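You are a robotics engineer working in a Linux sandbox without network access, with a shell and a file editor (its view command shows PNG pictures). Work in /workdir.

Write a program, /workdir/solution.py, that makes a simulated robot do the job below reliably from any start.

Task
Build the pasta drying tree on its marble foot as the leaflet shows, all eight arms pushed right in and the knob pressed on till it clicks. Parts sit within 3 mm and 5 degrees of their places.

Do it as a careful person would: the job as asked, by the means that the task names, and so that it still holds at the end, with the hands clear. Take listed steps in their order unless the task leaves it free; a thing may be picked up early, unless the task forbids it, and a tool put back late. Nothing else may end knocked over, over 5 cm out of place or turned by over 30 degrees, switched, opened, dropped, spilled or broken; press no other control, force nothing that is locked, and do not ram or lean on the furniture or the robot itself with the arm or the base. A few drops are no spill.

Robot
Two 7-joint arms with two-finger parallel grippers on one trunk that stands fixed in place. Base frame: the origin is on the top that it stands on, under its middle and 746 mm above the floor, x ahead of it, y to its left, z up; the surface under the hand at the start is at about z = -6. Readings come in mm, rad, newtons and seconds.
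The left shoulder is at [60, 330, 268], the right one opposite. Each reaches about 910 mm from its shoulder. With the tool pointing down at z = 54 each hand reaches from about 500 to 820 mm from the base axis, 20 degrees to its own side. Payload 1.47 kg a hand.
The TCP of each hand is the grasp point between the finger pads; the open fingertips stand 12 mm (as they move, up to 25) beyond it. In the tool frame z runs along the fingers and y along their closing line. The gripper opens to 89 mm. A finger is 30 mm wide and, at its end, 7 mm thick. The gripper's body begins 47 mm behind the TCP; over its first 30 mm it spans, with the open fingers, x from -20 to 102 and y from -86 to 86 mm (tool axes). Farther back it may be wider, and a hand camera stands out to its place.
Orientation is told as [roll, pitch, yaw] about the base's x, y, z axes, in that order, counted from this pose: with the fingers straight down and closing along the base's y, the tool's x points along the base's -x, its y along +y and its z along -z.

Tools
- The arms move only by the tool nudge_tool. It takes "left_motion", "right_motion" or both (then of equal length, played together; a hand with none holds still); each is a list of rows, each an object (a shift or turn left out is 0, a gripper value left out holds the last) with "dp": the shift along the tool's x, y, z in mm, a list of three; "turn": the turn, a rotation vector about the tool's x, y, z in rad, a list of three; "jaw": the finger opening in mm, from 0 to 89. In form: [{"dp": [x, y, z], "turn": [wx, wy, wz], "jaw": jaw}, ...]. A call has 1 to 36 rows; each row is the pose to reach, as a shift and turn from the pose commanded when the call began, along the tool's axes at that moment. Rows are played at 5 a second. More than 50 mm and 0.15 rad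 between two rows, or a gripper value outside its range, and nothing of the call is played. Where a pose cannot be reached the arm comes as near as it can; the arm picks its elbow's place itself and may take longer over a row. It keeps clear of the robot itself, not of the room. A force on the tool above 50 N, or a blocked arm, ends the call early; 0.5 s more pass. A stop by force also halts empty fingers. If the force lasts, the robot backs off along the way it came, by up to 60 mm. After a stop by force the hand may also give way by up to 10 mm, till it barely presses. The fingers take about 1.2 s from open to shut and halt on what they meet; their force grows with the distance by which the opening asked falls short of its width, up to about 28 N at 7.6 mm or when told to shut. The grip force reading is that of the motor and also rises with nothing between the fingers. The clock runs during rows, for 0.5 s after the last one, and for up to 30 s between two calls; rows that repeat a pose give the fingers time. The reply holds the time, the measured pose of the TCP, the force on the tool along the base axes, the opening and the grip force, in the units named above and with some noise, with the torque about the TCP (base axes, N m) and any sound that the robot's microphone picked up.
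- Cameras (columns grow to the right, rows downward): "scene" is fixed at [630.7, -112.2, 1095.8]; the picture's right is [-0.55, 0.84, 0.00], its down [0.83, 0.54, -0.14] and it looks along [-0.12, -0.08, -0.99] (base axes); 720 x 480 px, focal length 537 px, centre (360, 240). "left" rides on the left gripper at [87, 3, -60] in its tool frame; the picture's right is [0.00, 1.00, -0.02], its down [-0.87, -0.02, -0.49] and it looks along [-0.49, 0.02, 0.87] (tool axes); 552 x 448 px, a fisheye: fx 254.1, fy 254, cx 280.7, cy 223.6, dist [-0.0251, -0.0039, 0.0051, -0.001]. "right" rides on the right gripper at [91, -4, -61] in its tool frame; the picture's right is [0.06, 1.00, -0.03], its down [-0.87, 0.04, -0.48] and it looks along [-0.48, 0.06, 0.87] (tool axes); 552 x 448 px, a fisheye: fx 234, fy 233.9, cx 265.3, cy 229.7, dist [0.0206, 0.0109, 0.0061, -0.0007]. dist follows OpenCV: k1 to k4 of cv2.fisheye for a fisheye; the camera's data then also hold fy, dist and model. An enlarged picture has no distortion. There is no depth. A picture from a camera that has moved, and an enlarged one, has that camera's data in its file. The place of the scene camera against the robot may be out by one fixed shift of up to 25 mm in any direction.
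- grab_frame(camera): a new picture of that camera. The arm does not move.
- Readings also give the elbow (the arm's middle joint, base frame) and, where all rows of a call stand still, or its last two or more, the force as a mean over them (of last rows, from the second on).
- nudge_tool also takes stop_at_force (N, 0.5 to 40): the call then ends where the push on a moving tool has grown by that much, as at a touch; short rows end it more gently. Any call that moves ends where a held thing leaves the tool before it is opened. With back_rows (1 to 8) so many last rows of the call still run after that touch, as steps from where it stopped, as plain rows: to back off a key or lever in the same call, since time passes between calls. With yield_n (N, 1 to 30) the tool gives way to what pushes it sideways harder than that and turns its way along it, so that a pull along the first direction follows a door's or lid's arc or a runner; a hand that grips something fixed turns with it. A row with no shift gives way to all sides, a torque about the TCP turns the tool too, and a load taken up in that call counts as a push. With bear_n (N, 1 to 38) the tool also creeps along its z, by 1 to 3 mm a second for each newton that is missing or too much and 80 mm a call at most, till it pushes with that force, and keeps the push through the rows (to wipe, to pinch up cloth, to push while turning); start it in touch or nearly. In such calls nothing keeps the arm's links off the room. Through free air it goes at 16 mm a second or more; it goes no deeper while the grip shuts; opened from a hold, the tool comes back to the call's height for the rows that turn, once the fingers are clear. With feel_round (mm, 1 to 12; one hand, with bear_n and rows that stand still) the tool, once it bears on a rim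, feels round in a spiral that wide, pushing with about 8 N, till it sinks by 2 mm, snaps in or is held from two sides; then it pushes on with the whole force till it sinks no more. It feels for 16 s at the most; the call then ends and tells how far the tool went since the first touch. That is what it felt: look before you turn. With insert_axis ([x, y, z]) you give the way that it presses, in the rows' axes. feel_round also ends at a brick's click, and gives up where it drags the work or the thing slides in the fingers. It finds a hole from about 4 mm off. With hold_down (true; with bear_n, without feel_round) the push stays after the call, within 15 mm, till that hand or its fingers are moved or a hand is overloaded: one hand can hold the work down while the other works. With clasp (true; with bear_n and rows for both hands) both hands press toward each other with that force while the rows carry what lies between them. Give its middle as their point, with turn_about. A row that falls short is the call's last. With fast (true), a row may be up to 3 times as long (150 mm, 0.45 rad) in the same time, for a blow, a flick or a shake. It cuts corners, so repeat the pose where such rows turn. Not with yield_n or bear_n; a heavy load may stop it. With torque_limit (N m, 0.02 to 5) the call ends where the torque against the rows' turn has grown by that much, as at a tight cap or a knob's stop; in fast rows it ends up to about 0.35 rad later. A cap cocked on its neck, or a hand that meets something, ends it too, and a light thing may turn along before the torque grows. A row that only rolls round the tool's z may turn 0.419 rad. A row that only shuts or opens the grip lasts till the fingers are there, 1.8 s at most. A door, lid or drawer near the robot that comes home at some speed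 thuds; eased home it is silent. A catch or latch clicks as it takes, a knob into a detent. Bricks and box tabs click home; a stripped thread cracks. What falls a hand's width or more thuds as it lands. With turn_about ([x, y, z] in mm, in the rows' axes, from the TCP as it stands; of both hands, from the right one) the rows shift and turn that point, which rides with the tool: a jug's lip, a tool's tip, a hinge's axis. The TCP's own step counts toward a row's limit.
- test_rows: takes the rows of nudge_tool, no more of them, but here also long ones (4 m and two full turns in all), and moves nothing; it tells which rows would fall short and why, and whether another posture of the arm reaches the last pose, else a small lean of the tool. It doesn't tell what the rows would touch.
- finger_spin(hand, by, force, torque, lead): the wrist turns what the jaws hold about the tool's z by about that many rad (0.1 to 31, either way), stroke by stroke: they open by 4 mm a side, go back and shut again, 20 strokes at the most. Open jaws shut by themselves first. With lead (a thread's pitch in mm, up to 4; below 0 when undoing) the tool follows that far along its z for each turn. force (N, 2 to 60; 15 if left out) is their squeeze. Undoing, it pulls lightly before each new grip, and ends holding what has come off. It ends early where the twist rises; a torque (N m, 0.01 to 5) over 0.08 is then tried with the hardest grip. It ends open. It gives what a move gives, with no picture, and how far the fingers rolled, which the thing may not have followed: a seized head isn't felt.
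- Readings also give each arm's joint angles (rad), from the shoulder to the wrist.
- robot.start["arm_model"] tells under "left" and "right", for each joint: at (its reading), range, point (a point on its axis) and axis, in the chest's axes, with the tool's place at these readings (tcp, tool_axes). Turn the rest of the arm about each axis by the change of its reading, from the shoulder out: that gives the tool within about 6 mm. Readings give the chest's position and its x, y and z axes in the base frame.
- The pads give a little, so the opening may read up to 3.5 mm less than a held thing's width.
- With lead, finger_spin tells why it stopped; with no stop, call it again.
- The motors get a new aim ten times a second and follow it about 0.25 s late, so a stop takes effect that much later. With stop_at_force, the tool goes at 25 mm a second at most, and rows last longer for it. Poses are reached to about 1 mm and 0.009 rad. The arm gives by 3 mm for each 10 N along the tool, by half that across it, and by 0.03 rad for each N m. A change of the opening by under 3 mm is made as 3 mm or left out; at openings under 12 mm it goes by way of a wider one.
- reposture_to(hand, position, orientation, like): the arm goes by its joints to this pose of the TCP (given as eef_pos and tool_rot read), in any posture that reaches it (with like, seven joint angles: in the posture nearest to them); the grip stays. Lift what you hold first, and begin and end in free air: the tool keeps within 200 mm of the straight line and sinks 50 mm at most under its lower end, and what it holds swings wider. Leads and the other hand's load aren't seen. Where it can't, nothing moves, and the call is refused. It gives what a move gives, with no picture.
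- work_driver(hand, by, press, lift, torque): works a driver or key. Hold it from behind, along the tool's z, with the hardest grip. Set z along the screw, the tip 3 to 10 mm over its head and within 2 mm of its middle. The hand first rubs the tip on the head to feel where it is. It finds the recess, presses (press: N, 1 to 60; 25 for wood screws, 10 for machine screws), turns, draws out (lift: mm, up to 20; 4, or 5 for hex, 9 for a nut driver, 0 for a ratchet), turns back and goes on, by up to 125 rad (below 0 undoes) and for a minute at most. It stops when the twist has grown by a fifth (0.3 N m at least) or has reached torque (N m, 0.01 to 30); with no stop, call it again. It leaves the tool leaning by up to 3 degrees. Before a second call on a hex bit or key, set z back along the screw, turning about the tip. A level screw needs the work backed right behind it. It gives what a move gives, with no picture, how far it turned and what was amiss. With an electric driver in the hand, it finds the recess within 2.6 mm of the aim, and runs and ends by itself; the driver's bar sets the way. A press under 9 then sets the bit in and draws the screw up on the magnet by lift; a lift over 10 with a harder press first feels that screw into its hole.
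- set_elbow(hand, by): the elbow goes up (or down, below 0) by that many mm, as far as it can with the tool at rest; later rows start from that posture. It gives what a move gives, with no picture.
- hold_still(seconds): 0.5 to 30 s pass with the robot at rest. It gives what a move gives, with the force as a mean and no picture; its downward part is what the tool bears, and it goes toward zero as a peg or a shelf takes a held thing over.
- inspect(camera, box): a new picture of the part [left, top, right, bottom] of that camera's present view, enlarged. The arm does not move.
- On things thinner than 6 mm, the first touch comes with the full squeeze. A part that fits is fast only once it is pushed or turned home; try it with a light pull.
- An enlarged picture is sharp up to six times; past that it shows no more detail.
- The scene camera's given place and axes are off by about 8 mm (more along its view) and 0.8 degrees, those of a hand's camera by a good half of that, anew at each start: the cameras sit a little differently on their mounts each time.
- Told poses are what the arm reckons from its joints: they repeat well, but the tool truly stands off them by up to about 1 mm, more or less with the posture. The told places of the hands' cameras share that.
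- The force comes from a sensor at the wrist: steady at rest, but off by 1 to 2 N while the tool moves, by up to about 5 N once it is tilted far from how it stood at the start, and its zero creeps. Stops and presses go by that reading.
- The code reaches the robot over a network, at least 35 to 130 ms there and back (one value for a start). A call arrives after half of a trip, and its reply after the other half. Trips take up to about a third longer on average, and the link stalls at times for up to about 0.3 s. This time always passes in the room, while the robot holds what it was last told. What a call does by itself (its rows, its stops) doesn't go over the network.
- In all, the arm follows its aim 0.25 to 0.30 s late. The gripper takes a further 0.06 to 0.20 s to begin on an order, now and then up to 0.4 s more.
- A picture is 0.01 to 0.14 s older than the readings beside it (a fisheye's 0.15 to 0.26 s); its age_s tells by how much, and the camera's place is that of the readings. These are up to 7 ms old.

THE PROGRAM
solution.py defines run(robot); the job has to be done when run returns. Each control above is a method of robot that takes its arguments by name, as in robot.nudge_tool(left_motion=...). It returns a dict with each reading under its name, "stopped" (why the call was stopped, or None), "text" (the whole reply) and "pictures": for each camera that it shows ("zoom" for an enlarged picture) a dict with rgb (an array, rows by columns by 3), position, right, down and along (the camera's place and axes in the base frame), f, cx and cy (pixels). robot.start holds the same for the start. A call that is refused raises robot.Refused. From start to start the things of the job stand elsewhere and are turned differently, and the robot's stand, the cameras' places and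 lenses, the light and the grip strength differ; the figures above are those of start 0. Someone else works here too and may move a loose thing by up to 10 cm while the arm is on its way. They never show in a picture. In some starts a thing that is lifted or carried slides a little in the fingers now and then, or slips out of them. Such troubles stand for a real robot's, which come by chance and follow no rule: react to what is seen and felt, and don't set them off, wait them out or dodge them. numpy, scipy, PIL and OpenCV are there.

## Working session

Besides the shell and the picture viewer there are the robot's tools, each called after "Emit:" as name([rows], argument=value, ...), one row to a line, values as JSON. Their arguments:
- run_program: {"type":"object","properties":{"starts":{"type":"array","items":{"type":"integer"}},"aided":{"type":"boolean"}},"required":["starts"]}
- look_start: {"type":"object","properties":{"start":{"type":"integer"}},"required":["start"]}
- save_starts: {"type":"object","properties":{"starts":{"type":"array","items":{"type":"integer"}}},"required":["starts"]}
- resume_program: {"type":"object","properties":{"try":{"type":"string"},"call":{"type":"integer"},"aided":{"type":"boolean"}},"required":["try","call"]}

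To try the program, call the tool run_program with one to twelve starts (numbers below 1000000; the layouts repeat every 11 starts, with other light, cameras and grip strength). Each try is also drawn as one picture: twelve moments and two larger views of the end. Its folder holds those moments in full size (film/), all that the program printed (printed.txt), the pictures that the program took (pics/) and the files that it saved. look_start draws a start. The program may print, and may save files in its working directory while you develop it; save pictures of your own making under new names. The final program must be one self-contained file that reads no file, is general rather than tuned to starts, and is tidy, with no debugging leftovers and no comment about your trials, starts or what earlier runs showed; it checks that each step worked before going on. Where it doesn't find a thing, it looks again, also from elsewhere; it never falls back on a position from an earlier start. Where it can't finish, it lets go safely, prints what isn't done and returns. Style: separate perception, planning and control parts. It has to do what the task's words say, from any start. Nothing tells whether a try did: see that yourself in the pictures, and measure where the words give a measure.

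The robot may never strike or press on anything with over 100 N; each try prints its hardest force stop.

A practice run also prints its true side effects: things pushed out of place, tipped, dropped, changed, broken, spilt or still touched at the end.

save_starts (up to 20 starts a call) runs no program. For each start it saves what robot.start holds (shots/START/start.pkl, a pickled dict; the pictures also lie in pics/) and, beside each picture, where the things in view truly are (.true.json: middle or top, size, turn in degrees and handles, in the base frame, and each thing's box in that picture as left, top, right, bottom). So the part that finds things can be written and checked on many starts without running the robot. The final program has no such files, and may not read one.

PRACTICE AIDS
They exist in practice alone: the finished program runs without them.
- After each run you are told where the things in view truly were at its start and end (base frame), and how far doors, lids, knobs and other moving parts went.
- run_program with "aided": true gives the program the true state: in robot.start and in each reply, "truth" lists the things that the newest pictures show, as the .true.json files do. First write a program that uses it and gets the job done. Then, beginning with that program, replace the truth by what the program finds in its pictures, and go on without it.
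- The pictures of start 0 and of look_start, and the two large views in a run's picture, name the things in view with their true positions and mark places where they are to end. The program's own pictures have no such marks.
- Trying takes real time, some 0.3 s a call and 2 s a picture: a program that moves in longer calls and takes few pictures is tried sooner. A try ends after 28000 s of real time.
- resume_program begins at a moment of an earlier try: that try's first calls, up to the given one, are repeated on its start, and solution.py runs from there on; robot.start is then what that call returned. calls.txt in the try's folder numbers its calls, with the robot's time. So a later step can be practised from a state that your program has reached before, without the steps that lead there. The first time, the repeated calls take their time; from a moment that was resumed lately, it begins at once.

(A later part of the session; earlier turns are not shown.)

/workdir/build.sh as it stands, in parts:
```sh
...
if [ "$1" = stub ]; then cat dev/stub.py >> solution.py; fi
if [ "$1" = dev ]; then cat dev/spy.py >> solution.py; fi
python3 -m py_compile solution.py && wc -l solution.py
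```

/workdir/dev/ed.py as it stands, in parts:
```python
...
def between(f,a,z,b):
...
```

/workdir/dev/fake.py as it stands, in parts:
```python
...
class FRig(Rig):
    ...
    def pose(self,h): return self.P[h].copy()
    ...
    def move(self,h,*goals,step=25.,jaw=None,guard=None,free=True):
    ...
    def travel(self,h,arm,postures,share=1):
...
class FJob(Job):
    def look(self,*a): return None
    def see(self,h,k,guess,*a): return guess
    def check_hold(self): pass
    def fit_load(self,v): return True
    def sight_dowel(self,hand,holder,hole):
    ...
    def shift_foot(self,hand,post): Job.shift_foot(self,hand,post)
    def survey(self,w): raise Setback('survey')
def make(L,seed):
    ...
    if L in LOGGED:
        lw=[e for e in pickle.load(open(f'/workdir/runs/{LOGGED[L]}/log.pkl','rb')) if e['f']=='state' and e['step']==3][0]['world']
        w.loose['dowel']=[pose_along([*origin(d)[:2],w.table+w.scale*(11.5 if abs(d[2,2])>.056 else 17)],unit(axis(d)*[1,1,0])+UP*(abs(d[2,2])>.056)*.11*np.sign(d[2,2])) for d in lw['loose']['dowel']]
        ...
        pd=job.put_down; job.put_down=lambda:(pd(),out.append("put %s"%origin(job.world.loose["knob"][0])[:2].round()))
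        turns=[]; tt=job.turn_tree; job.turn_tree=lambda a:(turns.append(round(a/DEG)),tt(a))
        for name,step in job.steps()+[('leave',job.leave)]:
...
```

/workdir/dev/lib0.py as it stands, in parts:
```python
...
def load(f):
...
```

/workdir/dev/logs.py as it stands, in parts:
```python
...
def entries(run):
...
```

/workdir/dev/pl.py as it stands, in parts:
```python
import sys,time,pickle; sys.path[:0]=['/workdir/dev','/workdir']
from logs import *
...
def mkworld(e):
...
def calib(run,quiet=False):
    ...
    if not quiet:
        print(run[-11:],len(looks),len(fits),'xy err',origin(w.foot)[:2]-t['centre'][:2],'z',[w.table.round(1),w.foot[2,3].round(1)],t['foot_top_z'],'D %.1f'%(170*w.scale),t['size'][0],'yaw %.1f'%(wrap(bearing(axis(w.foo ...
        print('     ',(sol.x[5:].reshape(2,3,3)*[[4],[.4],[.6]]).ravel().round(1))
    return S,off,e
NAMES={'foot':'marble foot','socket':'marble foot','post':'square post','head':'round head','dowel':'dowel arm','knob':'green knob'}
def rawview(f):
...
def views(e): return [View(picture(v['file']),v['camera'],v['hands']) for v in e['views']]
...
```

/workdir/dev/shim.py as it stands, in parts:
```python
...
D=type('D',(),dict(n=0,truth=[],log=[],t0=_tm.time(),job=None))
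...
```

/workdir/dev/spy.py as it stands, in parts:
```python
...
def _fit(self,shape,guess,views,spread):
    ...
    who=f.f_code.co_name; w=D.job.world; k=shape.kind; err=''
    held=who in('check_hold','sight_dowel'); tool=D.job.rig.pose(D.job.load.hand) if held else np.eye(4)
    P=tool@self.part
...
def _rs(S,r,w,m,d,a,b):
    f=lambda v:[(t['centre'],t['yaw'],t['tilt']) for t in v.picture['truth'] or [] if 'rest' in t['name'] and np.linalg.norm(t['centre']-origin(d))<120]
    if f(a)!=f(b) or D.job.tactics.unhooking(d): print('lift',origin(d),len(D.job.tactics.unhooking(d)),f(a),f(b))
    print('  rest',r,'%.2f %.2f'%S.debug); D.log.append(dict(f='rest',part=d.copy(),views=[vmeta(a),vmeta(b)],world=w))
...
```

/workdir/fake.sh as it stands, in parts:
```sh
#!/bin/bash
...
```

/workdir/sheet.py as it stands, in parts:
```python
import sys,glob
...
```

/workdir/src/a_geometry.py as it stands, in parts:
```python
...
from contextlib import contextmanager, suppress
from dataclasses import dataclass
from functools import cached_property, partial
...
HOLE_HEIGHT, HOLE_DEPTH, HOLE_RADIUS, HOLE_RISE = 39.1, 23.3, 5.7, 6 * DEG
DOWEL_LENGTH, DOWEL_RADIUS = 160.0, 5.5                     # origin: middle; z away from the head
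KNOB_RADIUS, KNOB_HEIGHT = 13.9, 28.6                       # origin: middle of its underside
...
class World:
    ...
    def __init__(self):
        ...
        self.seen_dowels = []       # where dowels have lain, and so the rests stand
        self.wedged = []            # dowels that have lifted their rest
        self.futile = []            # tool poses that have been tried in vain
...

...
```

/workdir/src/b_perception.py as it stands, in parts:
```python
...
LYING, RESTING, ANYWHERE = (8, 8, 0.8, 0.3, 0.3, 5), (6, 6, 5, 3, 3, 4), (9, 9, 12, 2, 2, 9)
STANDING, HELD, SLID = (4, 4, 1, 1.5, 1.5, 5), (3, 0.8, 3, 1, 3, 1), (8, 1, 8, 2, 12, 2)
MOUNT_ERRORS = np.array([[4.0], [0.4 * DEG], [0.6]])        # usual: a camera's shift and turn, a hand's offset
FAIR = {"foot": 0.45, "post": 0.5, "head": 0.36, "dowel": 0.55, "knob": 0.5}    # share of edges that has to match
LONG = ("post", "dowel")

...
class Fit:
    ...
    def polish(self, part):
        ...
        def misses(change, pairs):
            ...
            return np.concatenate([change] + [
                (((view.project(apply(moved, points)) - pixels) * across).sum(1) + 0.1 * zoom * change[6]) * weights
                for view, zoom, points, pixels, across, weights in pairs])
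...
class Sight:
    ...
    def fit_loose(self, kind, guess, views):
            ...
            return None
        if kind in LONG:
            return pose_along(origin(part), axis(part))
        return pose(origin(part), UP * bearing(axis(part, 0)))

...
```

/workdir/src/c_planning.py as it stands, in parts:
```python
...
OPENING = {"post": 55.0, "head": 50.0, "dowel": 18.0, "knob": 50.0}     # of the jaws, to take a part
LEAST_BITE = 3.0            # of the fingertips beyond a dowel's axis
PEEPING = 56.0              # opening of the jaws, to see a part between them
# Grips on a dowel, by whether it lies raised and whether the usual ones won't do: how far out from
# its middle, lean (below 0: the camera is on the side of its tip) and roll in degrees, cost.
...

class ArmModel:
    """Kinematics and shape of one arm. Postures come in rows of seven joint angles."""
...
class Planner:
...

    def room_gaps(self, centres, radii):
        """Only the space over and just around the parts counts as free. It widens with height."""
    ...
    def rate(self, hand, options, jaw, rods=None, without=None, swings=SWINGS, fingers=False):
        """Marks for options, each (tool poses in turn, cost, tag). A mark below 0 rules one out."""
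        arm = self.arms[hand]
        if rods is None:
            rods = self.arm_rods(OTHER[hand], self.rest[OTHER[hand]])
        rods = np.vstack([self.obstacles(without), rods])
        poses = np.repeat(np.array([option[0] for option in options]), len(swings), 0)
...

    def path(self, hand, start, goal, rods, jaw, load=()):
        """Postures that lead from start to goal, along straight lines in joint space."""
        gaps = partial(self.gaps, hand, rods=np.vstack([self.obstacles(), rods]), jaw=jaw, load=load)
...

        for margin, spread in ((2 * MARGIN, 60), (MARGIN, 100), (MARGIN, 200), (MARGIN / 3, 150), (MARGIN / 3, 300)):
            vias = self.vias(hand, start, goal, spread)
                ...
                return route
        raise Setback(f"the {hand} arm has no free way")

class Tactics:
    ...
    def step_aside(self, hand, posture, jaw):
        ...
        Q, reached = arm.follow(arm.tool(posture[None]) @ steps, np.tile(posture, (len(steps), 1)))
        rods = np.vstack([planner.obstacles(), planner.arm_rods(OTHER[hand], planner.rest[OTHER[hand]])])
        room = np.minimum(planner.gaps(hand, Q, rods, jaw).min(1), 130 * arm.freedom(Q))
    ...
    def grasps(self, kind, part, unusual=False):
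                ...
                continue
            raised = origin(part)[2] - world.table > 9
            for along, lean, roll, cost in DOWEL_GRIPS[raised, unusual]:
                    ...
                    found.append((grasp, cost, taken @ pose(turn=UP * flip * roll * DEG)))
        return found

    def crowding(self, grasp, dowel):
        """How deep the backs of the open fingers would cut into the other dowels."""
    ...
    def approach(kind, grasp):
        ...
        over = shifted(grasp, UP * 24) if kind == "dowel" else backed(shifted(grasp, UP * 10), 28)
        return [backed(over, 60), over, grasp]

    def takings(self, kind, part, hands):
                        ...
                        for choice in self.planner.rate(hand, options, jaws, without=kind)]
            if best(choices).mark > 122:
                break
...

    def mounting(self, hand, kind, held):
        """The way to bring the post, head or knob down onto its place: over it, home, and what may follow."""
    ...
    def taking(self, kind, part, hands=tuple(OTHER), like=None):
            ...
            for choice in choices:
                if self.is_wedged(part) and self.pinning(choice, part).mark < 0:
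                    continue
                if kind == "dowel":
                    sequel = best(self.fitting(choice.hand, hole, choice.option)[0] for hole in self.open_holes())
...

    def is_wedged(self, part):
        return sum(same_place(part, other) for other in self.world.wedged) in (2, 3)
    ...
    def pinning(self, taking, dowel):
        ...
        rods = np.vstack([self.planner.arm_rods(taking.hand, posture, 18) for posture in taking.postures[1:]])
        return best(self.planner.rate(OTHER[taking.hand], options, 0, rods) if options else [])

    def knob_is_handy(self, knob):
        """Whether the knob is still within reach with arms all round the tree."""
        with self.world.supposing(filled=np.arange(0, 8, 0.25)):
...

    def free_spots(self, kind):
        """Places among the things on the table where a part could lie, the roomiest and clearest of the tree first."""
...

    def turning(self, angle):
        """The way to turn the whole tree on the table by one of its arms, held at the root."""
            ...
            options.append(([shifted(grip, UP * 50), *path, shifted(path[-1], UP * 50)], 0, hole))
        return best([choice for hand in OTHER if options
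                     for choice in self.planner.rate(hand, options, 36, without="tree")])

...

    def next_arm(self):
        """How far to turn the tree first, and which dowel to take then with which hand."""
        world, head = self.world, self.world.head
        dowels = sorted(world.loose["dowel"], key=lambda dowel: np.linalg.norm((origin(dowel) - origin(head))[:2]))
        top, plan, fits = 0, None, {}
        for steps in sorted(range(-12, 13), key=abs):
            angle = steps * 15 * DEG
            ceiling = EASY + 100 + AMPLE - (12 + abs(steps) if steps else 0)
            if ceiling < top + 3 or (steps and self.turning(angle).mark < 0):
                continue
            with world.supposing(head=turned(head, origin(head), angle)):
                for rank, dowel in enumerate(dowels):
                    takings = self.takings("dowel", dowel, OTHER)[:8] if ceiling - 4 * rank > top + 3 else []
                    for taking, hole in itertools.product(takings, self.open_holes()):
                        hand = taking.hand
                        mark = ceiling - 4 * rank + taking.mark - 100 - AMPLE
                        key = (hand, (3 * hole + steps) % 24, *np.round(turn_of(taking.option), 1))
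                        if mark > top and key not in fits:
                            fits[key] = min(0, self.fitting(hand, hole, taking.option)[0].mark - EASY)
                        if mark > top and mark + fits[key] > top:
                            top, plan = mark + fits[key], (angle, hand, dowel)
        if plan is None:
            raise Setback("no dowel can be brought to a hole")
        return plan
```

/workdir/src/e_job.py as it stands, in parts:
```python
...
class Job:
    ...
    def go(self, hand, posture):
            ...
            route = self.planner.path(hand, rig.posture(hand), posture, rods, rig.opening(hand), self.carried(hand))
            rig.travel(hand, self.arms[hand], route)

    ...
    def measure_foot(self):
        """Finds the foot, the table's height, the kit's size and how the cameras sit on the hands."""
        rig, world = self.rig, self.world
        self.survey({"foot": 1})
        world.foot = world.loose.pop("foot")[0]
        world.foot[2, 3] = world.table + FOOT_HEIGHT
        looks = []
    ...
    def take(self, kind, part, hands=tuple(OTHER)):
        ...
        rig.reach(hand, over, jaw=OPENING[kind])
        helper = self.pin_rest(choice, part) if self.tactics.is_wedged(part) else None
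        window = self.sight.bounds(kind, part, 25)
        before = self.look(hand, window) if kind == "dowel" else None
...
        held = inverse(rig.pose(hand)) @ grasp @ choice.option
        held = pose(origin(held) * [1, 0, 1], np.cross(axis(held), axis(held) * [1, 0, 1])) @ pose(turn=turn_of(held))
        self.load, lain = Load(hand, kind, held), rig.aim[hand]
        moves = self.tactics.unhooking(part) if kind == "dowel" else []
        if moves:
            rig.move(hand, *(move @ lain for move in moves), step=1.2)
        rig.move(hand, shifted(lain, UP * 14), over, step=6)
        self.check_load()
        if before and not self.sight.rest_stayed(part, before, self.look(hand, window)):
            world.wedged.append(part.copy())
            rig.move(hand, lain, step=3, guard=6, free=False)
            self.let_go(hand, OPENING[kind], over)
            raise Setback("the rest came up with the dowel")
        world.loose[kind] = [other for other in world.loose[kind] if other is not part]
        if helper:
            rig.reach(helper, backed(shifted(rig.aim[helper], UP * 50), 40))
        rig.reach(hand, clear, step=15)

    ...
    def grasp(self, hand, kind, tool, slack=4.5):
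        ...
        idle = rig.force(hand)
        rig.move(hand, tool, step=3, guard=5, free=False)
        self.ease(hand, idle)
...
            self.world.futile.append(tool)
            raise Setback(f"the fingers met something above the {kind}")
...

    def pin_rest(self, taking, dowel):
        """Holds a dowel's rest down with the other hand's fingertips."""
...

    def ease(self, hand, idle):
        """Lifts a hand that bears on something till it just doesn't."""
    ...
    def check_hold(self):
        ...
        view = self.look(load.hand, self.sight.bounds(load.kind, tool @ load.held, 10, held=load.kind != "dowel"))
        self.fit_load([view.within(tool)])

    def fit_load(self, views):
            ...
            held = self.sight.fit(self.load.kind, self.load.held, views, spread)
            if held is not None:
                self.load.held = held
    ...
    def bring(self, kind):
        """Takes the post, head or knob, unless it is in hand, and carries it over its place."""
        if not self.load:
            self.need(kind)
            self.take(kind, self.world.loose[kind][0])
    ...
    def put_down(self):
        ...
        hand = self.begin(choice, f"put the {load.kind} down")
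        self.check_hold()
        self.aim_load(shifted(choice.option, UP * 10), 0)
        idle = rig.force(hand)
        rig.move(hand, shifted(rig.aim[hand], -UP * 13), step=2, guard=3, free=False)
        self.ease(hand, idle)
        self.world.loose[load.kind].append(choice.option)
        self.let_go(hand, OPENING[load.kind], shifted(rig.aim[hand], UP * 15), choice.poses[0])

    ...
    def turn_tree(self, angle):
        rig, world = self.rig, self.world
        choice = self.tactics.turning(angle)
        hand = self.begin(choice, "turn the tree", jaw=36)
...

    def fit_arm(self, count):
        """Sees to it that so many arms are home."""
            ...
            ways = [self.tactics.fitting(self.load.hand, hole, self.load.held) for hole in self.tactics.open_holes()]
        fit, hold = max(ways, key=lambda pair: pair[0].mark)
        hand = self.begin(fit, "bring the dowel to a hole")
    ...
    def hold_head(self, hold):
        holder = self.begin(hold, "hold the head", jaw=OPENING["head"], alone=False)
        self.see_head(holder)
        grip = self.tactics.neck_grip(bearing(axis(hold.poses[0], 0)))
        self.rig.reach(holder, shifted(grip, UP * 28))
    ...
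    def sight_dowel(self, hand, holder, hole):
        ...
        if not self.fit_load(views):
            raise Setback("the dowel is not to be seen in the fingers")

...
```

View /workdir/pics/s.png

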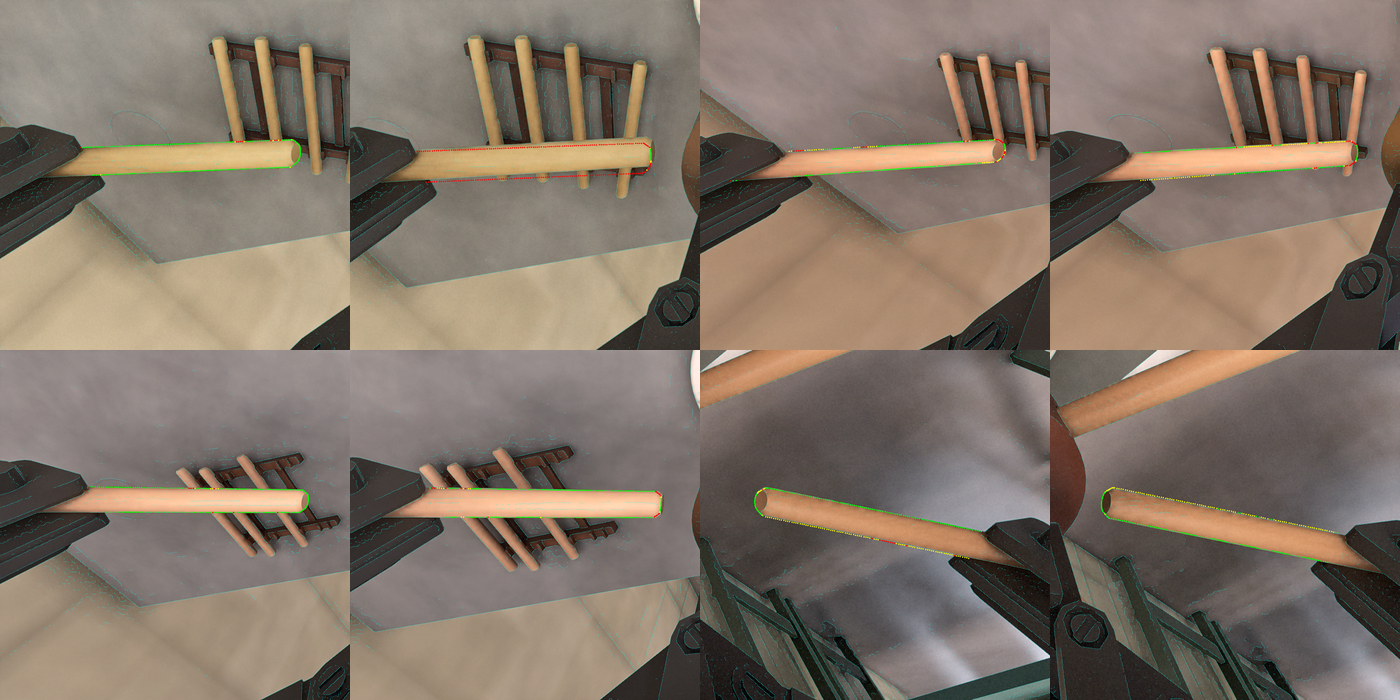

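```bash
cd /workdir && python3 - <<'EOF'
import sys; sys.path.insert(0,'dev'); from ed import *
sub('b','+ 0.1 * zoom * change[6])','+ HAIR * zoom * change[6])')
sub('b','''LONG = ("post", "dowel")''','''HAIR = 0.1                  # by which an outline may seem wider or narrower than it is
LONG = ("post", "dowel")''')
EOF
cat > dev/p9.py <<'EOF'
import sys; sys.path.insert(0,'/workdir/dev')
exec(open('/workdir/dev/pl.py').read())
import glob,os
def cases():
    C=[]
    for r in sorted(glob.glob('/workdir/runs/0[23][80]_start*')):
        if not os.path.exists(r+'/log.pkl') or '020_' in r: continue
        prev=None
        for e in entries(r):
            if e['f']!='fit': continue
            if e['who']=='check_hold': prev=e
            if e['who']=='sight_dowel' and prev is not None:
                w=mkworld(e); P=e['tool']@e['part']; tr=e['views'][-1]['truth']
                t=min([t for t in tr if t['name']=='dowel arm'],key=lambda t:np.linalg.norm(origin(P)-t['centre']))
                h=[t for t in hd['views'][-1]['truth'] if t['name']=='round head'][0]
                d=heading(t['yaw']*DEG); d*=np.sign(d@axis(P)); z0,z1=t['foot_top_z']; rise=(t['tilt']*DEG+(z1-z0-10.8*w.scale)/(156*w.scale))/2
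                C.append((r[-11:],e,prev,np.array(t['centre'])-unit(d+UP*np.tan(rise))*80*w.scale+(w.on_axis(w.head,38.5)-h['centre']))); prev=None
            if e['kind']=='head': hd=e
    return C
def report(name,E,M):
    E=np.array(E); n=np.hypot(E[:,0],E[:,1])
    print(name,'n',len(E),'ray/perp/axial mean',E.mean(0),'sd',E.std(0),'|e| p90 %.1f'%np.percentile(n,90),np.sort(n)[-4:],'marks',np.sort(M)[:4],flush=True)
def err(e,part,tip):
    w=mkworld(e); P=e['tool']@part; d=w.on_axis(P,-80)-tip; a=axis(P); ray=tip-origin(e['tool']@e['views'][-1]['camera']); ray=unit(ray-a*(ray@a)); p=np.cross(a,ray); p*=np.sign(p[2])
    return [d@ray,d@p,d@a]
C=cases()
V={'a':(5.5,.1,2,HELD),'b':(5.4,.25,2,HELD),'c':(5.4,.25,1,HELD),'d':(5.4,.25,1,(2,1,1.2,.3,.8,.5)),'e':(5.4,.12,1,(2,1,1.2,.3,.8,.5)),'f':(5.4,.25,2,(2,1,1.2,.3,.8,.5))}
if 'a' in sys.argv[1]: report('own',[err(e,e['guess'],t) for r,e,p,t in C],[p['mark'] for r,e,p,t in C])
for k in sys.argv[1]:
    DOWEL_RADIUS,HAIR,nv,sp=V[k]; E=[];M=[]
    for r,e,p,t in C:
        if k=='a': part,m=e['part'],e['mark']
        else: f=Fit(Shape('dowel',mkworld(e)),e['guess'],views(e)[-nv:],sp); part,m=f.part,f.mark
        E.append(err(e,part,t)); M.append(m)
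    report(k,E,M)
EOF
export OMP_NUM_THREADS=1 OPENBLAS_NUM_THREADS=1; (python3 dev/p9.py abc > /tmp/f1.txt 2>&1 & python3 dev/p9.py def > /tmp/f2.txt 2>&1; wait); cat /tmp/f1.txt /tmp/f2.txt
```

```text
own n 106 ray/perp/axial mean [-0.45  0.13 -0.92] sd [1.26 1.04 0.52] |e| p90 1.6 [ 3.98  3.99  4.83 11.82] marks [0.68 0.7  0.72 0.75]
a n 106 ray/perp/axial mean [-0.06  0.69 -0.27] sd [1.72 1.02 0.6 ] |e| p90 2.5 [ 5.04  5.19  5.76 12.73] marks [0.45 0.54 0.55 0.65]
b n 106 ray/perp/axial mean [-0.18  0.69 -0.23] sd [1.51 1.02 0.56] |e| p90 2.2 [ 4.87  5.09  5.21 12.74] marks [0.45 0.55 0.58 0.71]
c n 106 ray/perp/axial mean [-1.03  0.65 -0.48] sd [1.51 1.   0.57] |e| p90 2.7 [ 5.23  5.41  5.71 13.54] marks [0.74 0.74 0.78 0.79]
d n 106 ray/perp/axial mean [-0.64  0.65 -0.34] sd [1.28 1.   0.52] |e| p90 1.7 [ 4.55  5.18  5.46 12.77] marks [0.72 0.73 0.77 0.8 ]
e n 106 ray/perp/axial mean [-0.71  0.65 -0.37] sd [1.27 1.   0.51] |e| p90 1.7 [ 4.56  5.31  5.59 12.78] marks [0.72 0.73 0.78 0.8 ]
f n 106 ray/perp/axial mean [-0.14  0.69 -0.19] sd [1.53 1.02 0.58] |e| p90 2.1 [ 4.84  5.1   5.24 12.68] marks [0.44 0.55 0.57 0.71]
```

```bash
cd /workdir && python3 - <<'EOF'
s=open('dev/p9.py').read()
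s=s.replace("    print(name,'n',len(E)","    print('  outl',[(C[i][0],C[i][1]['views'][-1]['n'],E[i].round(1).tolist()) for i in np.nonzero(n>3)[0]]); E=E[n<3]\n    print(name,'n',len(E)")
s=s.replace("'f':(","'g':(5.4,.3,1,(2,.8,.8,.2,.5,.3)),'f':(")
open('dev/p9.py','w').write(s)
EOF
export OMP_NUM_THREADS=1 OPENBLAS_NUM_THREADS=1; (python3 dev/p9.py ad > /tmp/f1.txt 2>&1 & python3 dev/p9.py g > /tmp/f2.txt 2>&1; wait); cat /tmp/f1.txt /tmp/f2.txt | sed -n '1,2p;4,6p;8p' | cut -c1-420
for r in runs/028_* runs/030_*; do grep -a "^    feed\|fit sight_dowel" $r/printed.txt | grep -a -A1 sight_dowel | grep -a feed | tr -d '[]' | awk -v r=$r '$3<4{print r,$0}'; done | sed 's/  */ /g' | grep -v "030_start2 "
```

```text
  outl [('028_start10', 321, [-2.7, 2.7, 0.2]), ('/028_start4', 347, [-2.9, 2.7, -1.1]), ('/028_start7', 438, [-3.4, 3.4, -2.0]), ('030_start10', 309, [-3.5, 1.8, -1.0]), ('/030_start6', 601, [-2.9, 2.2, -0.3]), ('/030_start7', 564, [-10.1, 6.2, -1.2])]
own n 100 ray/perp/axial mean [-0.22 -0.05 -0.92] sd [0.6  0.65 0.5 ] |e| p90 1.6 [ 3.98  3.99  4.83 11.82] marks [0.68 0.7  0.72 0.75]
a n 98 ray/perp/axial mean [-0.03  0.53 -0.31] sd [0.97 0.62 0.57] |e| p90 2.5 [ 5.04  5.19  5.76 12.73] marks [0.45 0.54 0.55 0.65]
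  outl [('/028_start4', 347, [-3.3, 4.0, -0.5]), ('/028_start7', 438, [-3.7, 4.1, -0.5]), ('/030_start6', 601, [-3.4, 3.0, 0.8]), ('/030_start7', 564, [-10.6, 7.2, -1.1])]
d n 102 ray/perp/axial mean [-0.46  0.5  -0.35] sd [0.69 0.57 0.51] |e| p90 1.7 [ 4.55  5.18  5.46 12.77] marks [0.72 0.73 0.77 0.8 ]
g n 102 ray/perp/axial mean [-0.29  0.5  -0.29] sd [0.68 0.57 0.51] |e| p90 1.7 [ 4.17  5.04  5.26 12.53] marks [0.72 0.77 0.77 0.79]
runs/028_start0 feed 3.7 3. -0.7 0.1 1.9
runs/028_start10 feed 5.1 3.1 1. 0.4 -1.6
runs/028_start7 feed 8.6 -2.1 0.2 0.1 -0.2
runs/028_start7 feed 3. 3.9 -0.2 0. 1.1
runs/028_start7 feed 3.2 3.7 -0.8 0.1 0.7
runs/028_start8 feed 4.7 2.4 0.6 -0.3 -1. 
runs/030_start3 feed 4.6 3.3 -0.1 -0.9 -1.2
```

```bash
cd /workdir && cat > /tmp/e8.py <<'EOF'
import sys; sys.path.insert(0,'dev'); from ed import *
sub('b','HAIR = 0.1 ','HAIR = 0.2 ')
sub('a','160.0, 5.5 ','160.0, 5.4 ')
sub('b','''STANDING, HELD, SLID = (4, 4, 1, 1.5, 1.5, 5), (3, 0.8, 3, 1, 3, 1), (8, 1, 8, 2, 12, 2)''',
'''STANDING = (4, 4, 1, 1.5, 1.5, 5)
CHECKED, HELD, SLID = (2, 0.9, 1, 0.25, 0.6, 0.4), (3, 0.8, 3, 1, 3, 1), (8, 1, 8, 2, 12, 2)''')
sub('e','self.fit_load([view.within(tool)])\n','self.fit_load(view, (HELD, SLID))\n')
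between('e','    def fit_load(self','            if held is not None','''    def fit_load(self, view, spreads):
        view = view.within(self.rig.pose(self.load.hand))
        for spread in spreads:
            held = self.sight.fit(self.load.kind, self.load.held, [view], spread)
''')
between('e','''        self.see_head(holder)
        views = []''','''            raise Setback("the dowel is not to be seen''','''        self.check_hold()
        self.see_head(holder)
        ahead = world.seat(hole) @ pose(UP * (HOLE_DEPTH * world.scale + 14))
        rig.reach(hand, ahead @ inverse(load.held), step=12)
        self.check_load()
        if not self.fit_load(self.look(holder, self.sight.bounds("dowel", ahead, 14, held=True)), (CHECKED, HELD)):
''')
sub('e','''        rig.move(hand, tool, step=3, guard=5, free=False)
        self.ease(hand, idle)
        if rig.pose(hand)[2, 3] - tool[2, 3] > slack:
''','''        for _ in range(2):
            rig.move(hand, tool, step=3, guard=5, free=False)
            self.ease(hand, idle)
            if rig.pose(hand)[2, 3] - tool[2, 3] < slack:
                break
        else:
''')
sub('c','''        arm = self.arms[hand]
        if rods is None:''','''        arm = self.arms[hand]
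        if not options:
            return []
        if rods is None:''')
sub('c','options, 0, rods) if options else [])','options, 0, rods))')
sub('c','''        return best([choice for hand in OTHER if options
                     for choice in self.planner.rate(hand, options, 36, without="tree")])''','''        return best(choice for hand in hands for choice in self.planner.rate(hand, options, 36, without="tree"))''')
sub('c','def turning(self, angle):','def turning(self, angle, hands=tuple(OTHER)):')
sub('b','''        if kind in LONG:
            return pose_along(origin(part), axis(part))''','''        if kind in LONG:
            lowest = self.world.table + self.world.scale * (DOWEL_RADIUS + 75 * abs(part[2, 2]))
            return pose_along(np.maximum(origin(part), [-np.inf, -np.inf, lowest]), axis(part))''')
EOF
python3 /tmp/e8.py; cat > /tmp/d.py <<'EOF'
import sys,re; sys.argv=['x']; exec(open('dev/fake.py').read().split("if __name__=='__main__'")[0])
def real(run,L):
    job=make(L,0); e=[e for e in pickle.load(open(f'runs/{run}/log.pkl','rb')) if e['f']=='end'][0]; vars(job.world).update(e['world']); return job
job=real('030_start3',3); pl=job.planner
for l in open('runs/030_start3/printed.txt'):
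    if 'REFUSED' in l:
        q,q0=[np.array(eval(x)) for x in re.findall(r'\[[^\]]*\]',l)[2:4]]; Q=np.linspace(q0,q,8); R=np.vstack([MAST,pl.arm_rods('left',pl.rest['left'])]); c,r=pl.arms['right'].balls(Q,50)
        print(min((int(rod_gaps(c[:,i:i+1],r[i:i+1],R[j:j+1]).min()),i,j-7) for i in range(5,len(r)) for j in range(7,len(R))),end=' ')
print()
job=real('030_start2',2); w=job.world; tc=job.tactics; pl=job.planner; d=w.loose['dowel'][0]
print(origin(d),axis(d),origin(w.head))
for u in(False,True):
    for g,c,t in tc.grasps('dowel',d,u):
        h=inverse(g)@t
        print('end%+d al %d lean %d roll %d bite %.1f'%(np.sign(axis(t)[1]),apply(inverse(t),origin(g))[2],np.degrees(np.arcsin(-g[2,0])),np.degrees(np.arcsin(g[2,1])),bite(h)),[why(pl,x,tc.approach('dowel',g),18,without='tree') for x in OTHER])
EOF
python3 /tmp/d.py | cut -c1-300; grep -a -A40 "^## the_knob" runs/030_start3/printed.txt | grep -a " l [0-9]" | tail -3 | cut -c1-100;  grep -a -B1 -A1 REFUSED runs/030_start3/printed.txt | head -5 | cut -c1-250
```

```text
(4, 23, 6) (17, 31, 6) (7, 23, 6) (11, 23, 6) (8, 36, 6) (12, 22, 7) (12, 22, 7) (17, 26, 6) (30, 22, 7) (30, 22, 7) (30, 22, 7) (33, 22, 7) (32, 27, 2) (35, 20, 6) (12, 22, 7) (42, 21, 6) (25, 21, 6) 
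[135.81 233.2   -0.81] [0.81 0.58 0.08] [366.14 -94.35 148.31]
end+1 al 43 lean 1 roll 0 bite 8.1 [(-108, 'room b10@0 sw-0.6'), (2, 'arm b32@2 sw1.2')]
end+1 al 51 lean -4 roll 0 bite 7.2 [(-243, 'room b12@2 sw-0.6'), (-9, 'arm b22@2 sw1.2')]
end+1 al 32 lean 8 roll 0 bite 6.2 [(-62, 'room b10@0 sw-0.6'), (0, 'arm b32@1 sw1.2')]
end+1 al 68 lean -11 roll 0 bite 8.7 [(-16, 'free[ 0.2 -0.7  0.   3.3  0.2  0.7 -2.5]@2 sw0.0'), (5, 'arm b27@0 sw1.2')]
   . 693 park rep l 1064.5 [141.4 249.7 413.7] F [0.8 0.5 0.6] M [-0.09, 0.01, 0.07] o 50.4 dq 0.04 
   . 694 park rep l 1066.7 [279.6 237.6 368.6] F [ 0.6  1.  -0.2] M [-0.13, 0.1, 0.07] o 50.4 dq 0.0
   . 695 park rep l 1068.2 [429.9 356.4 369.9] F [ 0.4  1.1 -0.5] M [-0.15, 0.05, -0.01] o 50.4 dq 0
   . 699 close_in rep r 1093.1 [ -0.7 100.5 219.6] F [-0.4 -0.7  0. ] M [0.11, -0.06, -0.04] o 49.9 dq 0.04 
   . REFUSED reposture_to {'position': [-7.83, 163.02, 147.19], 'orientation': [0.07, 0.13, 2.64], 'like': [1.17, 0.33, 0.62, 1.91, -0.27, 1.11, 2.42]} [1.471, 0.009, 0.106, 2.049, 0.274, 1.253, 2.164]
   . REFUSED reposture_to {'position': [4.93, 116.75, 187.89], 'orientation': [0.21, 0.03, 2.5], 'like': [1.37, 0.12, 0.28, 2.0, 0.09, 1.21, 2.25]} [1.471, 0.009, 0.106, 2.049, 0.274, 1.253, 2.164]
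   . 700 close_in nud r 1094.6 [  5.3 115.9 190.1] F [ 0.2 -0.5 -0.3] M [0.09, -0.01, -0.02] o 49.9  
   . REFUSED reposture_to {'position': [2.44, 137.54, 163.35], 'orientation': [0.14, 0.1, 2.57], 'like': [1.27, 0.22, 0.45, 1.95, -0.09, 1.16, 2.34]} [1.501, 0.105, 0.136, 2.007, 0.117, 1.208, 2.232]
```

```bash
cd /workdir && cat > /tmp/e9.py <<'EOF'
import sys; sys.path.insert(0,'dev'); from ed import *
sub('c','LEAST_BITE = 3.0','LEAST_BITE = 2.2')
between('c','# Grips on a dowel, by','class ArmModel','''# Grips on a dowel: how far out from its middle, lean (below 0: the camera is on the side of its tip)
# and roll in degrees, cost.
DOWEL_GRIPS = [(18, 20, 0, 0), (30, 20, 0, 4), (18, 27, 0, 5), (6, 27, 0, 8), (45, 5, 0, 5)]
UNUSUAL_DOWEL_GRIPS = [(along, lean, roll, cost + 0.9 * abs(roll)) for roll in (0, 10, -10, 18, -18, 26, -26)
                       for along, lean, cost in ((14, 20, 3), (30, 13, 7), (31, 7, 9), (55, 0, 10), (68, 10, 8),
                                                 (30, -35, 20), (68, -16, 16))]


''')
between('c','''            raised = origin(part)[2]''','''        return found

    def crowding''','''            for along, lean, roll, cost in UNUSUAL_DOWEL_GRIPS if unusual else DOWEL_GRIPS:
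                point, flip = world.on_axis(taken, along), -1 if lean < 0 else 1
                grasp = at(point, bearing(flip * axis(taken)), lean * DEG - flip * np.arcsin(axis(taken)[2]),
                           max(point[2] - 9.5 - 0.25 * abs(roll), world.table + 1), roll * DEG)
                depth = bite(inverse(grasp) @ taken)
                on_rail = along > RAIL_SPAN / 2 - 20 and point[2] - world.table > 12
                if depth > LEAST_BITE + 1:
                    cost += 2 * max(0, 7 - depth) + 12 * on_rail + 7 * self.crowding(grasp, part)
                    found.append((grasp, cost, taken @ pose(turn=UP * flip * roll * DEG)))
''')
sub('c','''        return [backed(over, 60), over, grasp]''','''        return [over @ pose([0, np.clip(-170 * grasp[2, 1], -30, 30), -60]), over, grasp]''')
between('c','''            if best(choices).mark > 122:''','    def mounting','''            usable = ranked(choices)
            if kind == "dowel" and self.is_jammed(part):
                usable = self.with_pinning(usable[:8], part)
            if best(usable).mark > 122:
                break
        return usable

''')
sub('c','''                if self.is_wedged(part) and self.pinning(choice, part).mark < 0:
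                    continue
''','')
between('c','    def is_wedged(self','    def knob_is_handy','''    def mates(self, dowel):
        """Where the other dowels of a dowel's rest lie, or have lain."""
        world = self.world
        gone = [seen for seen in world.seen_dowels if not any(same_place(seen, loose) for loose in world.loose["dowel"])]
        return [other for other in world.loose["dowel"] + gone if other[2, 3] - world.table > 9
                and np.linalg.norm(origin(other) - origin(dowel)) < 150 and not same_place(other, dowel)]

    def splay(self, dowel):
        """How much farther a dowel is from its mates at the rail on its z side than at the other."""
        ends = [self.world.on_axis(dowel, z) for z in (-RAIL_SPAN / 2, RAIL_SPAN / 2)]
        return np.median([np.diff(np.abs(apply(inverse(mate), ends)[:, 1])) for mate in self.mates(dowel)] or [0])

    def has_stuck(self, dowel):
        return any(same_place(dowel, other) for other in self.world.stuck)

    def is_jammed(self, dowel):
        """A dowel that lies level but askew on its rest is likely to be jammed between the lugs."""
        level = abs(dowel[2, 2]) < 2.5 * DEG and dowel[2, 3] - self.world.table > 12
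        return self.has_stuck(dowel) or (level and 8 < abs(self.splay(dowel)) < 30)

    def unhooking(self, dowel):
        """Moves that free a jammed dowel: the end that splays out rises, then the other."""
        pinched, free = (self.world.on_axis(dowel, np.copysign(RAIL_SPAN / 2, self.splay(dowel)) * side) for side in (-1, 1))
        hinge = 7 * DEG * unit(np.cross(free - pinched, UP))
        first = pose(pinched, hinge) @ pose(-pinched)
        return [first, first @ pose(free, -hinge) @ pose(-free)]

    def pinning(self, taking, dowel):
        """The way for the other hand to hold down a dowel's rest: by another dowel on it, or by a rail."""
        world, options = self.world, []
        for mate in self.mates(dowel):
            points = ([world.on_axis(mate, z) + UP * DOWEL_RADIUS for z in (-30, 0, 30)]
                      if any(mate is loose for loose in world.loose["dowel"]) else
                      [world.on_axis(mate, z) for z in (-RAIL_SPAN / 2, RAIL_SPAN / 2)])
            for point, quarter, lean, roll in itertools.product(points, range(4), (-45, -25, 0, 15), (-32, 0, 32)):
                tool = tool_pose(point, bearing(axis(mate)) + quarter * np.pi / 2, lean * DEG, roll * DEG)
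                tool = tool @ pose([*np.clip(4 * tool[2, :2], -1, 1) * [13, 5], -FINGERTIP])
                cost = np.linalg.norm(point - origin(dowel)) / 6 + (abs(lean) + abs(roll)) / 15 + self.futility(tool)
                options.append(([backed(shifted(tool, UP * 25), 70), shifted(tool, UP * 25), tool], cost - 15, None))
        rods = np.vstack([self.planner.arm_rods(taking.hand, posture, 18) for posture in taking.postures[1:]])
        return best(self.planner.rate(OTHER[taking.hand], options, 0, rods, swings=SWINGS[:3]))

    def with_pinning(self, takings, dowel):
        """Ways to take a jammed dowel, marked down where the other hand can't well hold its rest."""
        choices, unpinned = [], -np.inf if self.has_stuck(dowel) else 60
        for taking in takings:
            if taking.mark > best(choices).mark + 5:
                mark = min(taking.mark, max(self.pinning(taking, dowel).mark, unpinned))
                choices.append(replace(taking, mark=mark))
        return ranked(choices)

''')
sub('a','import dataclass','import dataclass, replace')
sub('a','self.wedged = []            #','self.stuck = []             #')
between('c','''        """Whether the knob is still within''','    def free_spots','''        """Whether the knob is still easy to get at with arms all round the tree."""
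        planner = self.planner
        with self.world.supposing(filled=np.arange(0, 8, 0.25)):
            choice = self.taking("knob", knob)
            return choice.mark > 100 and bool(planner.path(
                choice.hand, planner.rest[choice.hand], choice.postures[0], planner.parked(OTHER[choice.hand]),
                PEEPING, margins=[2 * MARGIN] * 2))

''')
sub('c','''    def room_gaps(self''','''    def parked(self, hand):
        return self.arm_rods(hand, self.rest[hand])

    def room_gaps(self''')
sub('c','rods = self.arm_rods(OTHER[hand], self.rest[OTHER[hand]])','rods = self.parked(OTHER[hand])')
sub('c','planner.arm_rods(OTHER[hand], planner.rest[OTHER[hand]])','planner.parked(OTHER[hand])')
sub('c','''jaw, load=()):
        """Postures that lead from start to goal, along straight lines in joint space."""''','''jaw, load=(), margins=MARGIN * np.array([2, 1, 1, 0.3, 0.3])):
        """Postures that lead from start to goal along straight lines in joint space, or None."""''')
sub('c','in ((2 * MARGIN, 60), (MARGIN, 100), (MARGIN, 200), (MARGIN / 3, 150), (MARGIN / 3, 300)):','in zip(margins, (60, 100, 200, 150, 300)):')
sub('c','''        raise Setback(f"the {hand} arm has no free way")''','''        return None''')
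sub('e','''            rig.travel(hand''','''            if route is None:
                raise Setback(f"the {hand} arm has no free way")
            rig.travel(hand''')
between('c','    def next_arm(self','','''    def turns(self, hands):
        """Angles by which the hands can turn the tree, the smallest first, each with its cost. The head is
        supposed to be so turned."""
        for steps in sorted(range(-12, 13), key=abs):
            yield steps

''')
between('c','    def turns(self','','''    def next_arm(self):
        """How far to turn the tree first, and which dowel to take then with which hand. A jammed one comes
        first, while there is room for both hands at its rest."""
        world = self.world
        dowels = sorted(world.loose["dowel"], key=lambda dowel: np.linalg.norm((origin(dowel) - origin(world.head))[:2]))

        def offers(dowels, allowance):
            for rank, dowel in enumerate(dowels):
                for taking in self.takings("dowel", dowel, OTHER)[:8] if 4 * rank < allowance() - 3 else ():
                    yield 4 * rank + 100 + AMPLE - taking.mark, taking.hand, taking.option, dowel

        with suppress(Setback):
            return self.best_turn(OTHER, partial(offers, [dowel for dowel in dowels if self.is_jammed(dowel)]))
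        return self.best_turn(OTHER, partial(offers, dowels))

    def turn_for(self, hand, held):
        """How far the other hand is to turn the tree for a dowel that is in hand."""
        return self.best_turn([OTHER[hand]], lambda allowance: [(0, hand, held, None)])[0]

    def best_turn(self, turners, offers):
        """The cheapest turn of the tree, hand and dowel among offers of (cost, hand, pose in it, dowel)."""
        world, head = self.world, self.world.head
        least, plan, unease = 200, None, {}
        for steps in sorted(range(-12, 13), key=abs):
            angle, effort = steps * 15 * DEG, 12 + abs(steps) if steps else 0
            if effort > least - 3 or (steps and self.turning(angle, turners).mark < 0):
                continue
            with world.supposing(head=turned(head, origin(head), angle)):
                for cost, hand, held, dowel in offers(lambda: least - effort):
                    for hole in self.open_holes() if effort + cost < least else ():
                        key = (hand, (3 * hole + steps) % 24, *np.round(turn_of(held), 1), round(held[0, 3] / 10))
                        if key not in unease:
                            unease[key] = 2 * max(0, EASY - self.fitting(hand, hole, held)[0].mark)
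                        if effort + cost + unease[key] < least:
                            least, plan = effort + cost + unease[key], (angle, hand, dowel)
        if plan is None:
            raise Setback("no dowel can be brought to a hole")
        return plan
''')
between('e','''        helper = self.pin_rest(choice''','''        rig.reach(hand, clear''','''        window = self.sight.bounds(kind, part, 25)
        before = self.look(hand, window) if kind == "dowel" else None
        self.grasp(hand, kind, grasp, bite(choice.option) - LEAST_BITE if kind == "dowel" else 4.5)
        held = inverse(rig.pose(hand)) @ grasp @ choice.option
        held = pose(origin(held) * [1, 0, 1], np.cross(axis(held), axis(held) * [1, 0, 1])) @ pose(turn=turn_of(held))
        lain = rig.aim[hand]
        if kind == "dowel" and self.tactics.is_jammed(part):
            self.unhook(choice, part, held)
        self.load = Load(hand, kind, held)
        rig.move(hand, shifted(lain, UP * 14), over, step=6)
        self.check_load()
        if before and not self.sight.rest_stayed(part, before, self.look(hand, window)):
            world.stuck.append(part.copy())
            rig.move(hand, lain, step=3, guard=6, free=False)
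            self.let_go(hand, OPENING[kind], over)
            raise Setback("the rest came up with the dowel")
        world.loose[kind] = [other for other in world.loose[kind] if other is not part]
''')
between('e','    def pin_rest(self','    def ease','''    def unhook(self, taking, dowel):
        """Works a gripped dowel out from between the lugs while the other hand's fingertips hold the rest down."""
        rig, hand = self.rig, taking.hand
        choice = self.tactics.pinning(taking, dowel)
        if choice.mark < 0:
            return
        helper = self.begin(choice, "hold the rest down", jaw=0, alone=False)
        clear, over, touch = choice.poses
        self.world.futile.append(touch)
        rig.reach(helper, over, step=12)
        rig.move(helper, shifted(touch, -UP * 14), step=2, guard=12, free=False)
        for move in [move @ rig.aim[hand] for move in self.tactics.unhooking(dowel)]:
            rig.move(hand, move, step=1.2, free=False)
        rig.move(helper, over, clear, step=12)

''')
sub('e','self.unhook(choice, part, held)','self.unhook(choice, part)')
sub('e','choice = self.tactics.turning(angle)','choice = self.tactics.turning(angle, [hand for hand in OTHER if not self.carried(hand)])')
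between('e','''            if not self.load:
                self.need("dowel"''','''        fit, hold = max(ways''','''            self.fetch_dowel()
            ways = [self.tactics.fitting(self.load.hand, hole, self.load.held) for hole in self.tactics.open_holes()]
''')
sub('e','''    def fit_arm(self''','''    def fetch_dowel(self):
        """Takes a dowel, unless one is in hand, with the tree turned so that a hole is within easy reach."""
        if not self.load:
            self.need("dowel", 8 - len(self.world.filled))
            angle, hand, dowel = self.tactics.next_arm()
            self.turn_tree(angle)
            self.take("dowel", dowel, [hand])
        self.check_hold()
        self.turn_tree(self.tactics.turn_for(self.load.hand, self.load.held))

    def fit_arm(self''')
sub('e','''        rig, world = self.rig, self.world
        choice = self.tactics.turning(''','''        rig, world = self.rig, self.world
        if not angle:
            return
        choice = self.tactics.turning(''')
sub('dev/fake.py','def fit_load(self,v)','def fit_load(self,*v)')
sub('dev/fake.py','(turns.append(round(a/DEG)),tt(a))','(a and turns.append(round(a/DEG)+(.5 if job.load else 0)),tt(a))')
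sub('dev/fake.py',"    def survey(self,w)","""    def unhook(self,t,d):
        c=self.tactics.pinning(t,d); T=c.poses[2] if c.mark>0 else np.eye(4); print('Setback: pin %s %.0f/%.0f d%.0f %d %d'%(t.hand[0],t.mark,c.mark,np.linalg.norm((apply(T,UP*24)-origin(d))[:2]),np.degrees(np.arcsin(-T[2,0])),np.degrees(np.arcsin(T[2,1])))); Job.unhook(self,t,d)
    def survey(self,w)""")
sub('dev/spy.py',"if f(a)!=f(b) or D.job.tactics.unhooking(d): print('lift',origin(d),len(D.job.tactics.unhooking(d)),","if not r or D.job.tactics.is_jammed(d): print('lift',origin(d),")
EOF
python3 /tmp/e9.py;  ./fake.sh "[0,100]" | sed 's/hops.*worst//'
```

```text
22
L 1 seed 0 s0.96  (31, 'feed') turns [-60, 165, -30, 60, 90, 90] t 40 ['put [ 600. -329.]x1', 'arm 1:pin r 131/131 d53 0 -31x1', 'arm 1:the left arm has no free way.x1', 'arm 1:pin l 131/131 d66 12 32x1']
L 3 seed 0 s1.04  (3, 'begin') turns [15, 45, -15, 75, 90] t 36 ['put [340. 263.]x1']
L 1 seed 100 s1.04  (24, 'locate') turns [-15, 30, 120, 15, -30, -90, -90] t 45 ['put [ 501. -371.]x1', 'arm 1:pin l 133/133 d66 12 32x1']
L 2 seed 100 s1.02  (26, 'feed') turns [-45, -75, -60, -90] t 34 ['put [348. 146.]x1']
L 3 seed 100 s1.06  (18, 'feed') turns [-45, -60, 15, -90] t 22 ['put [407. 265.]x1']
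L 9 seed 0 s1.05  (24, 'begin') turns [-30, 75, 45, 90] t 18 ['put [ 522. -236.]x1', 'arm 1:pin l 125/135 d78 12 -31x1']
L 10 seed 0 s0.96  (3, 'begin') turns [-45, -45, -180] t 83 ['arm 1:pin r 114/114 d57 0 -31x1', 'arm 1:the left arm has no free way.x1', 'arm 1:pin r 114/114 d57 0 -31x1', 'arm 1:the left arm has no free way.x1', 'arm 1:pin r 114/114 d54 -45 0x1', 'arm 1:the left arm has no free way.x1', 'arm 1:pin r 112/112
L 8 seed 100 s0.94  (20, 'begin') turns [75, -30, -15, -15, -15, 165] t 119 ['arm 7:the left arm has no free way.x2']
L 9 seed 100 s1.02  (19, 'press_dowel') turns [-30, 105, -30, 75, 105] t 29 ['put [ 506. -257.]x1', 'arm 1:pin l 130/135 d79 12 -31x1']
L 10 seed 100 s1.02  (7, 'begin') turns [30, 30, 45] t 25 ['put [ 256. -342.]x1', 'arm 1:pin r 123/123 d58 0 -31x1']
```

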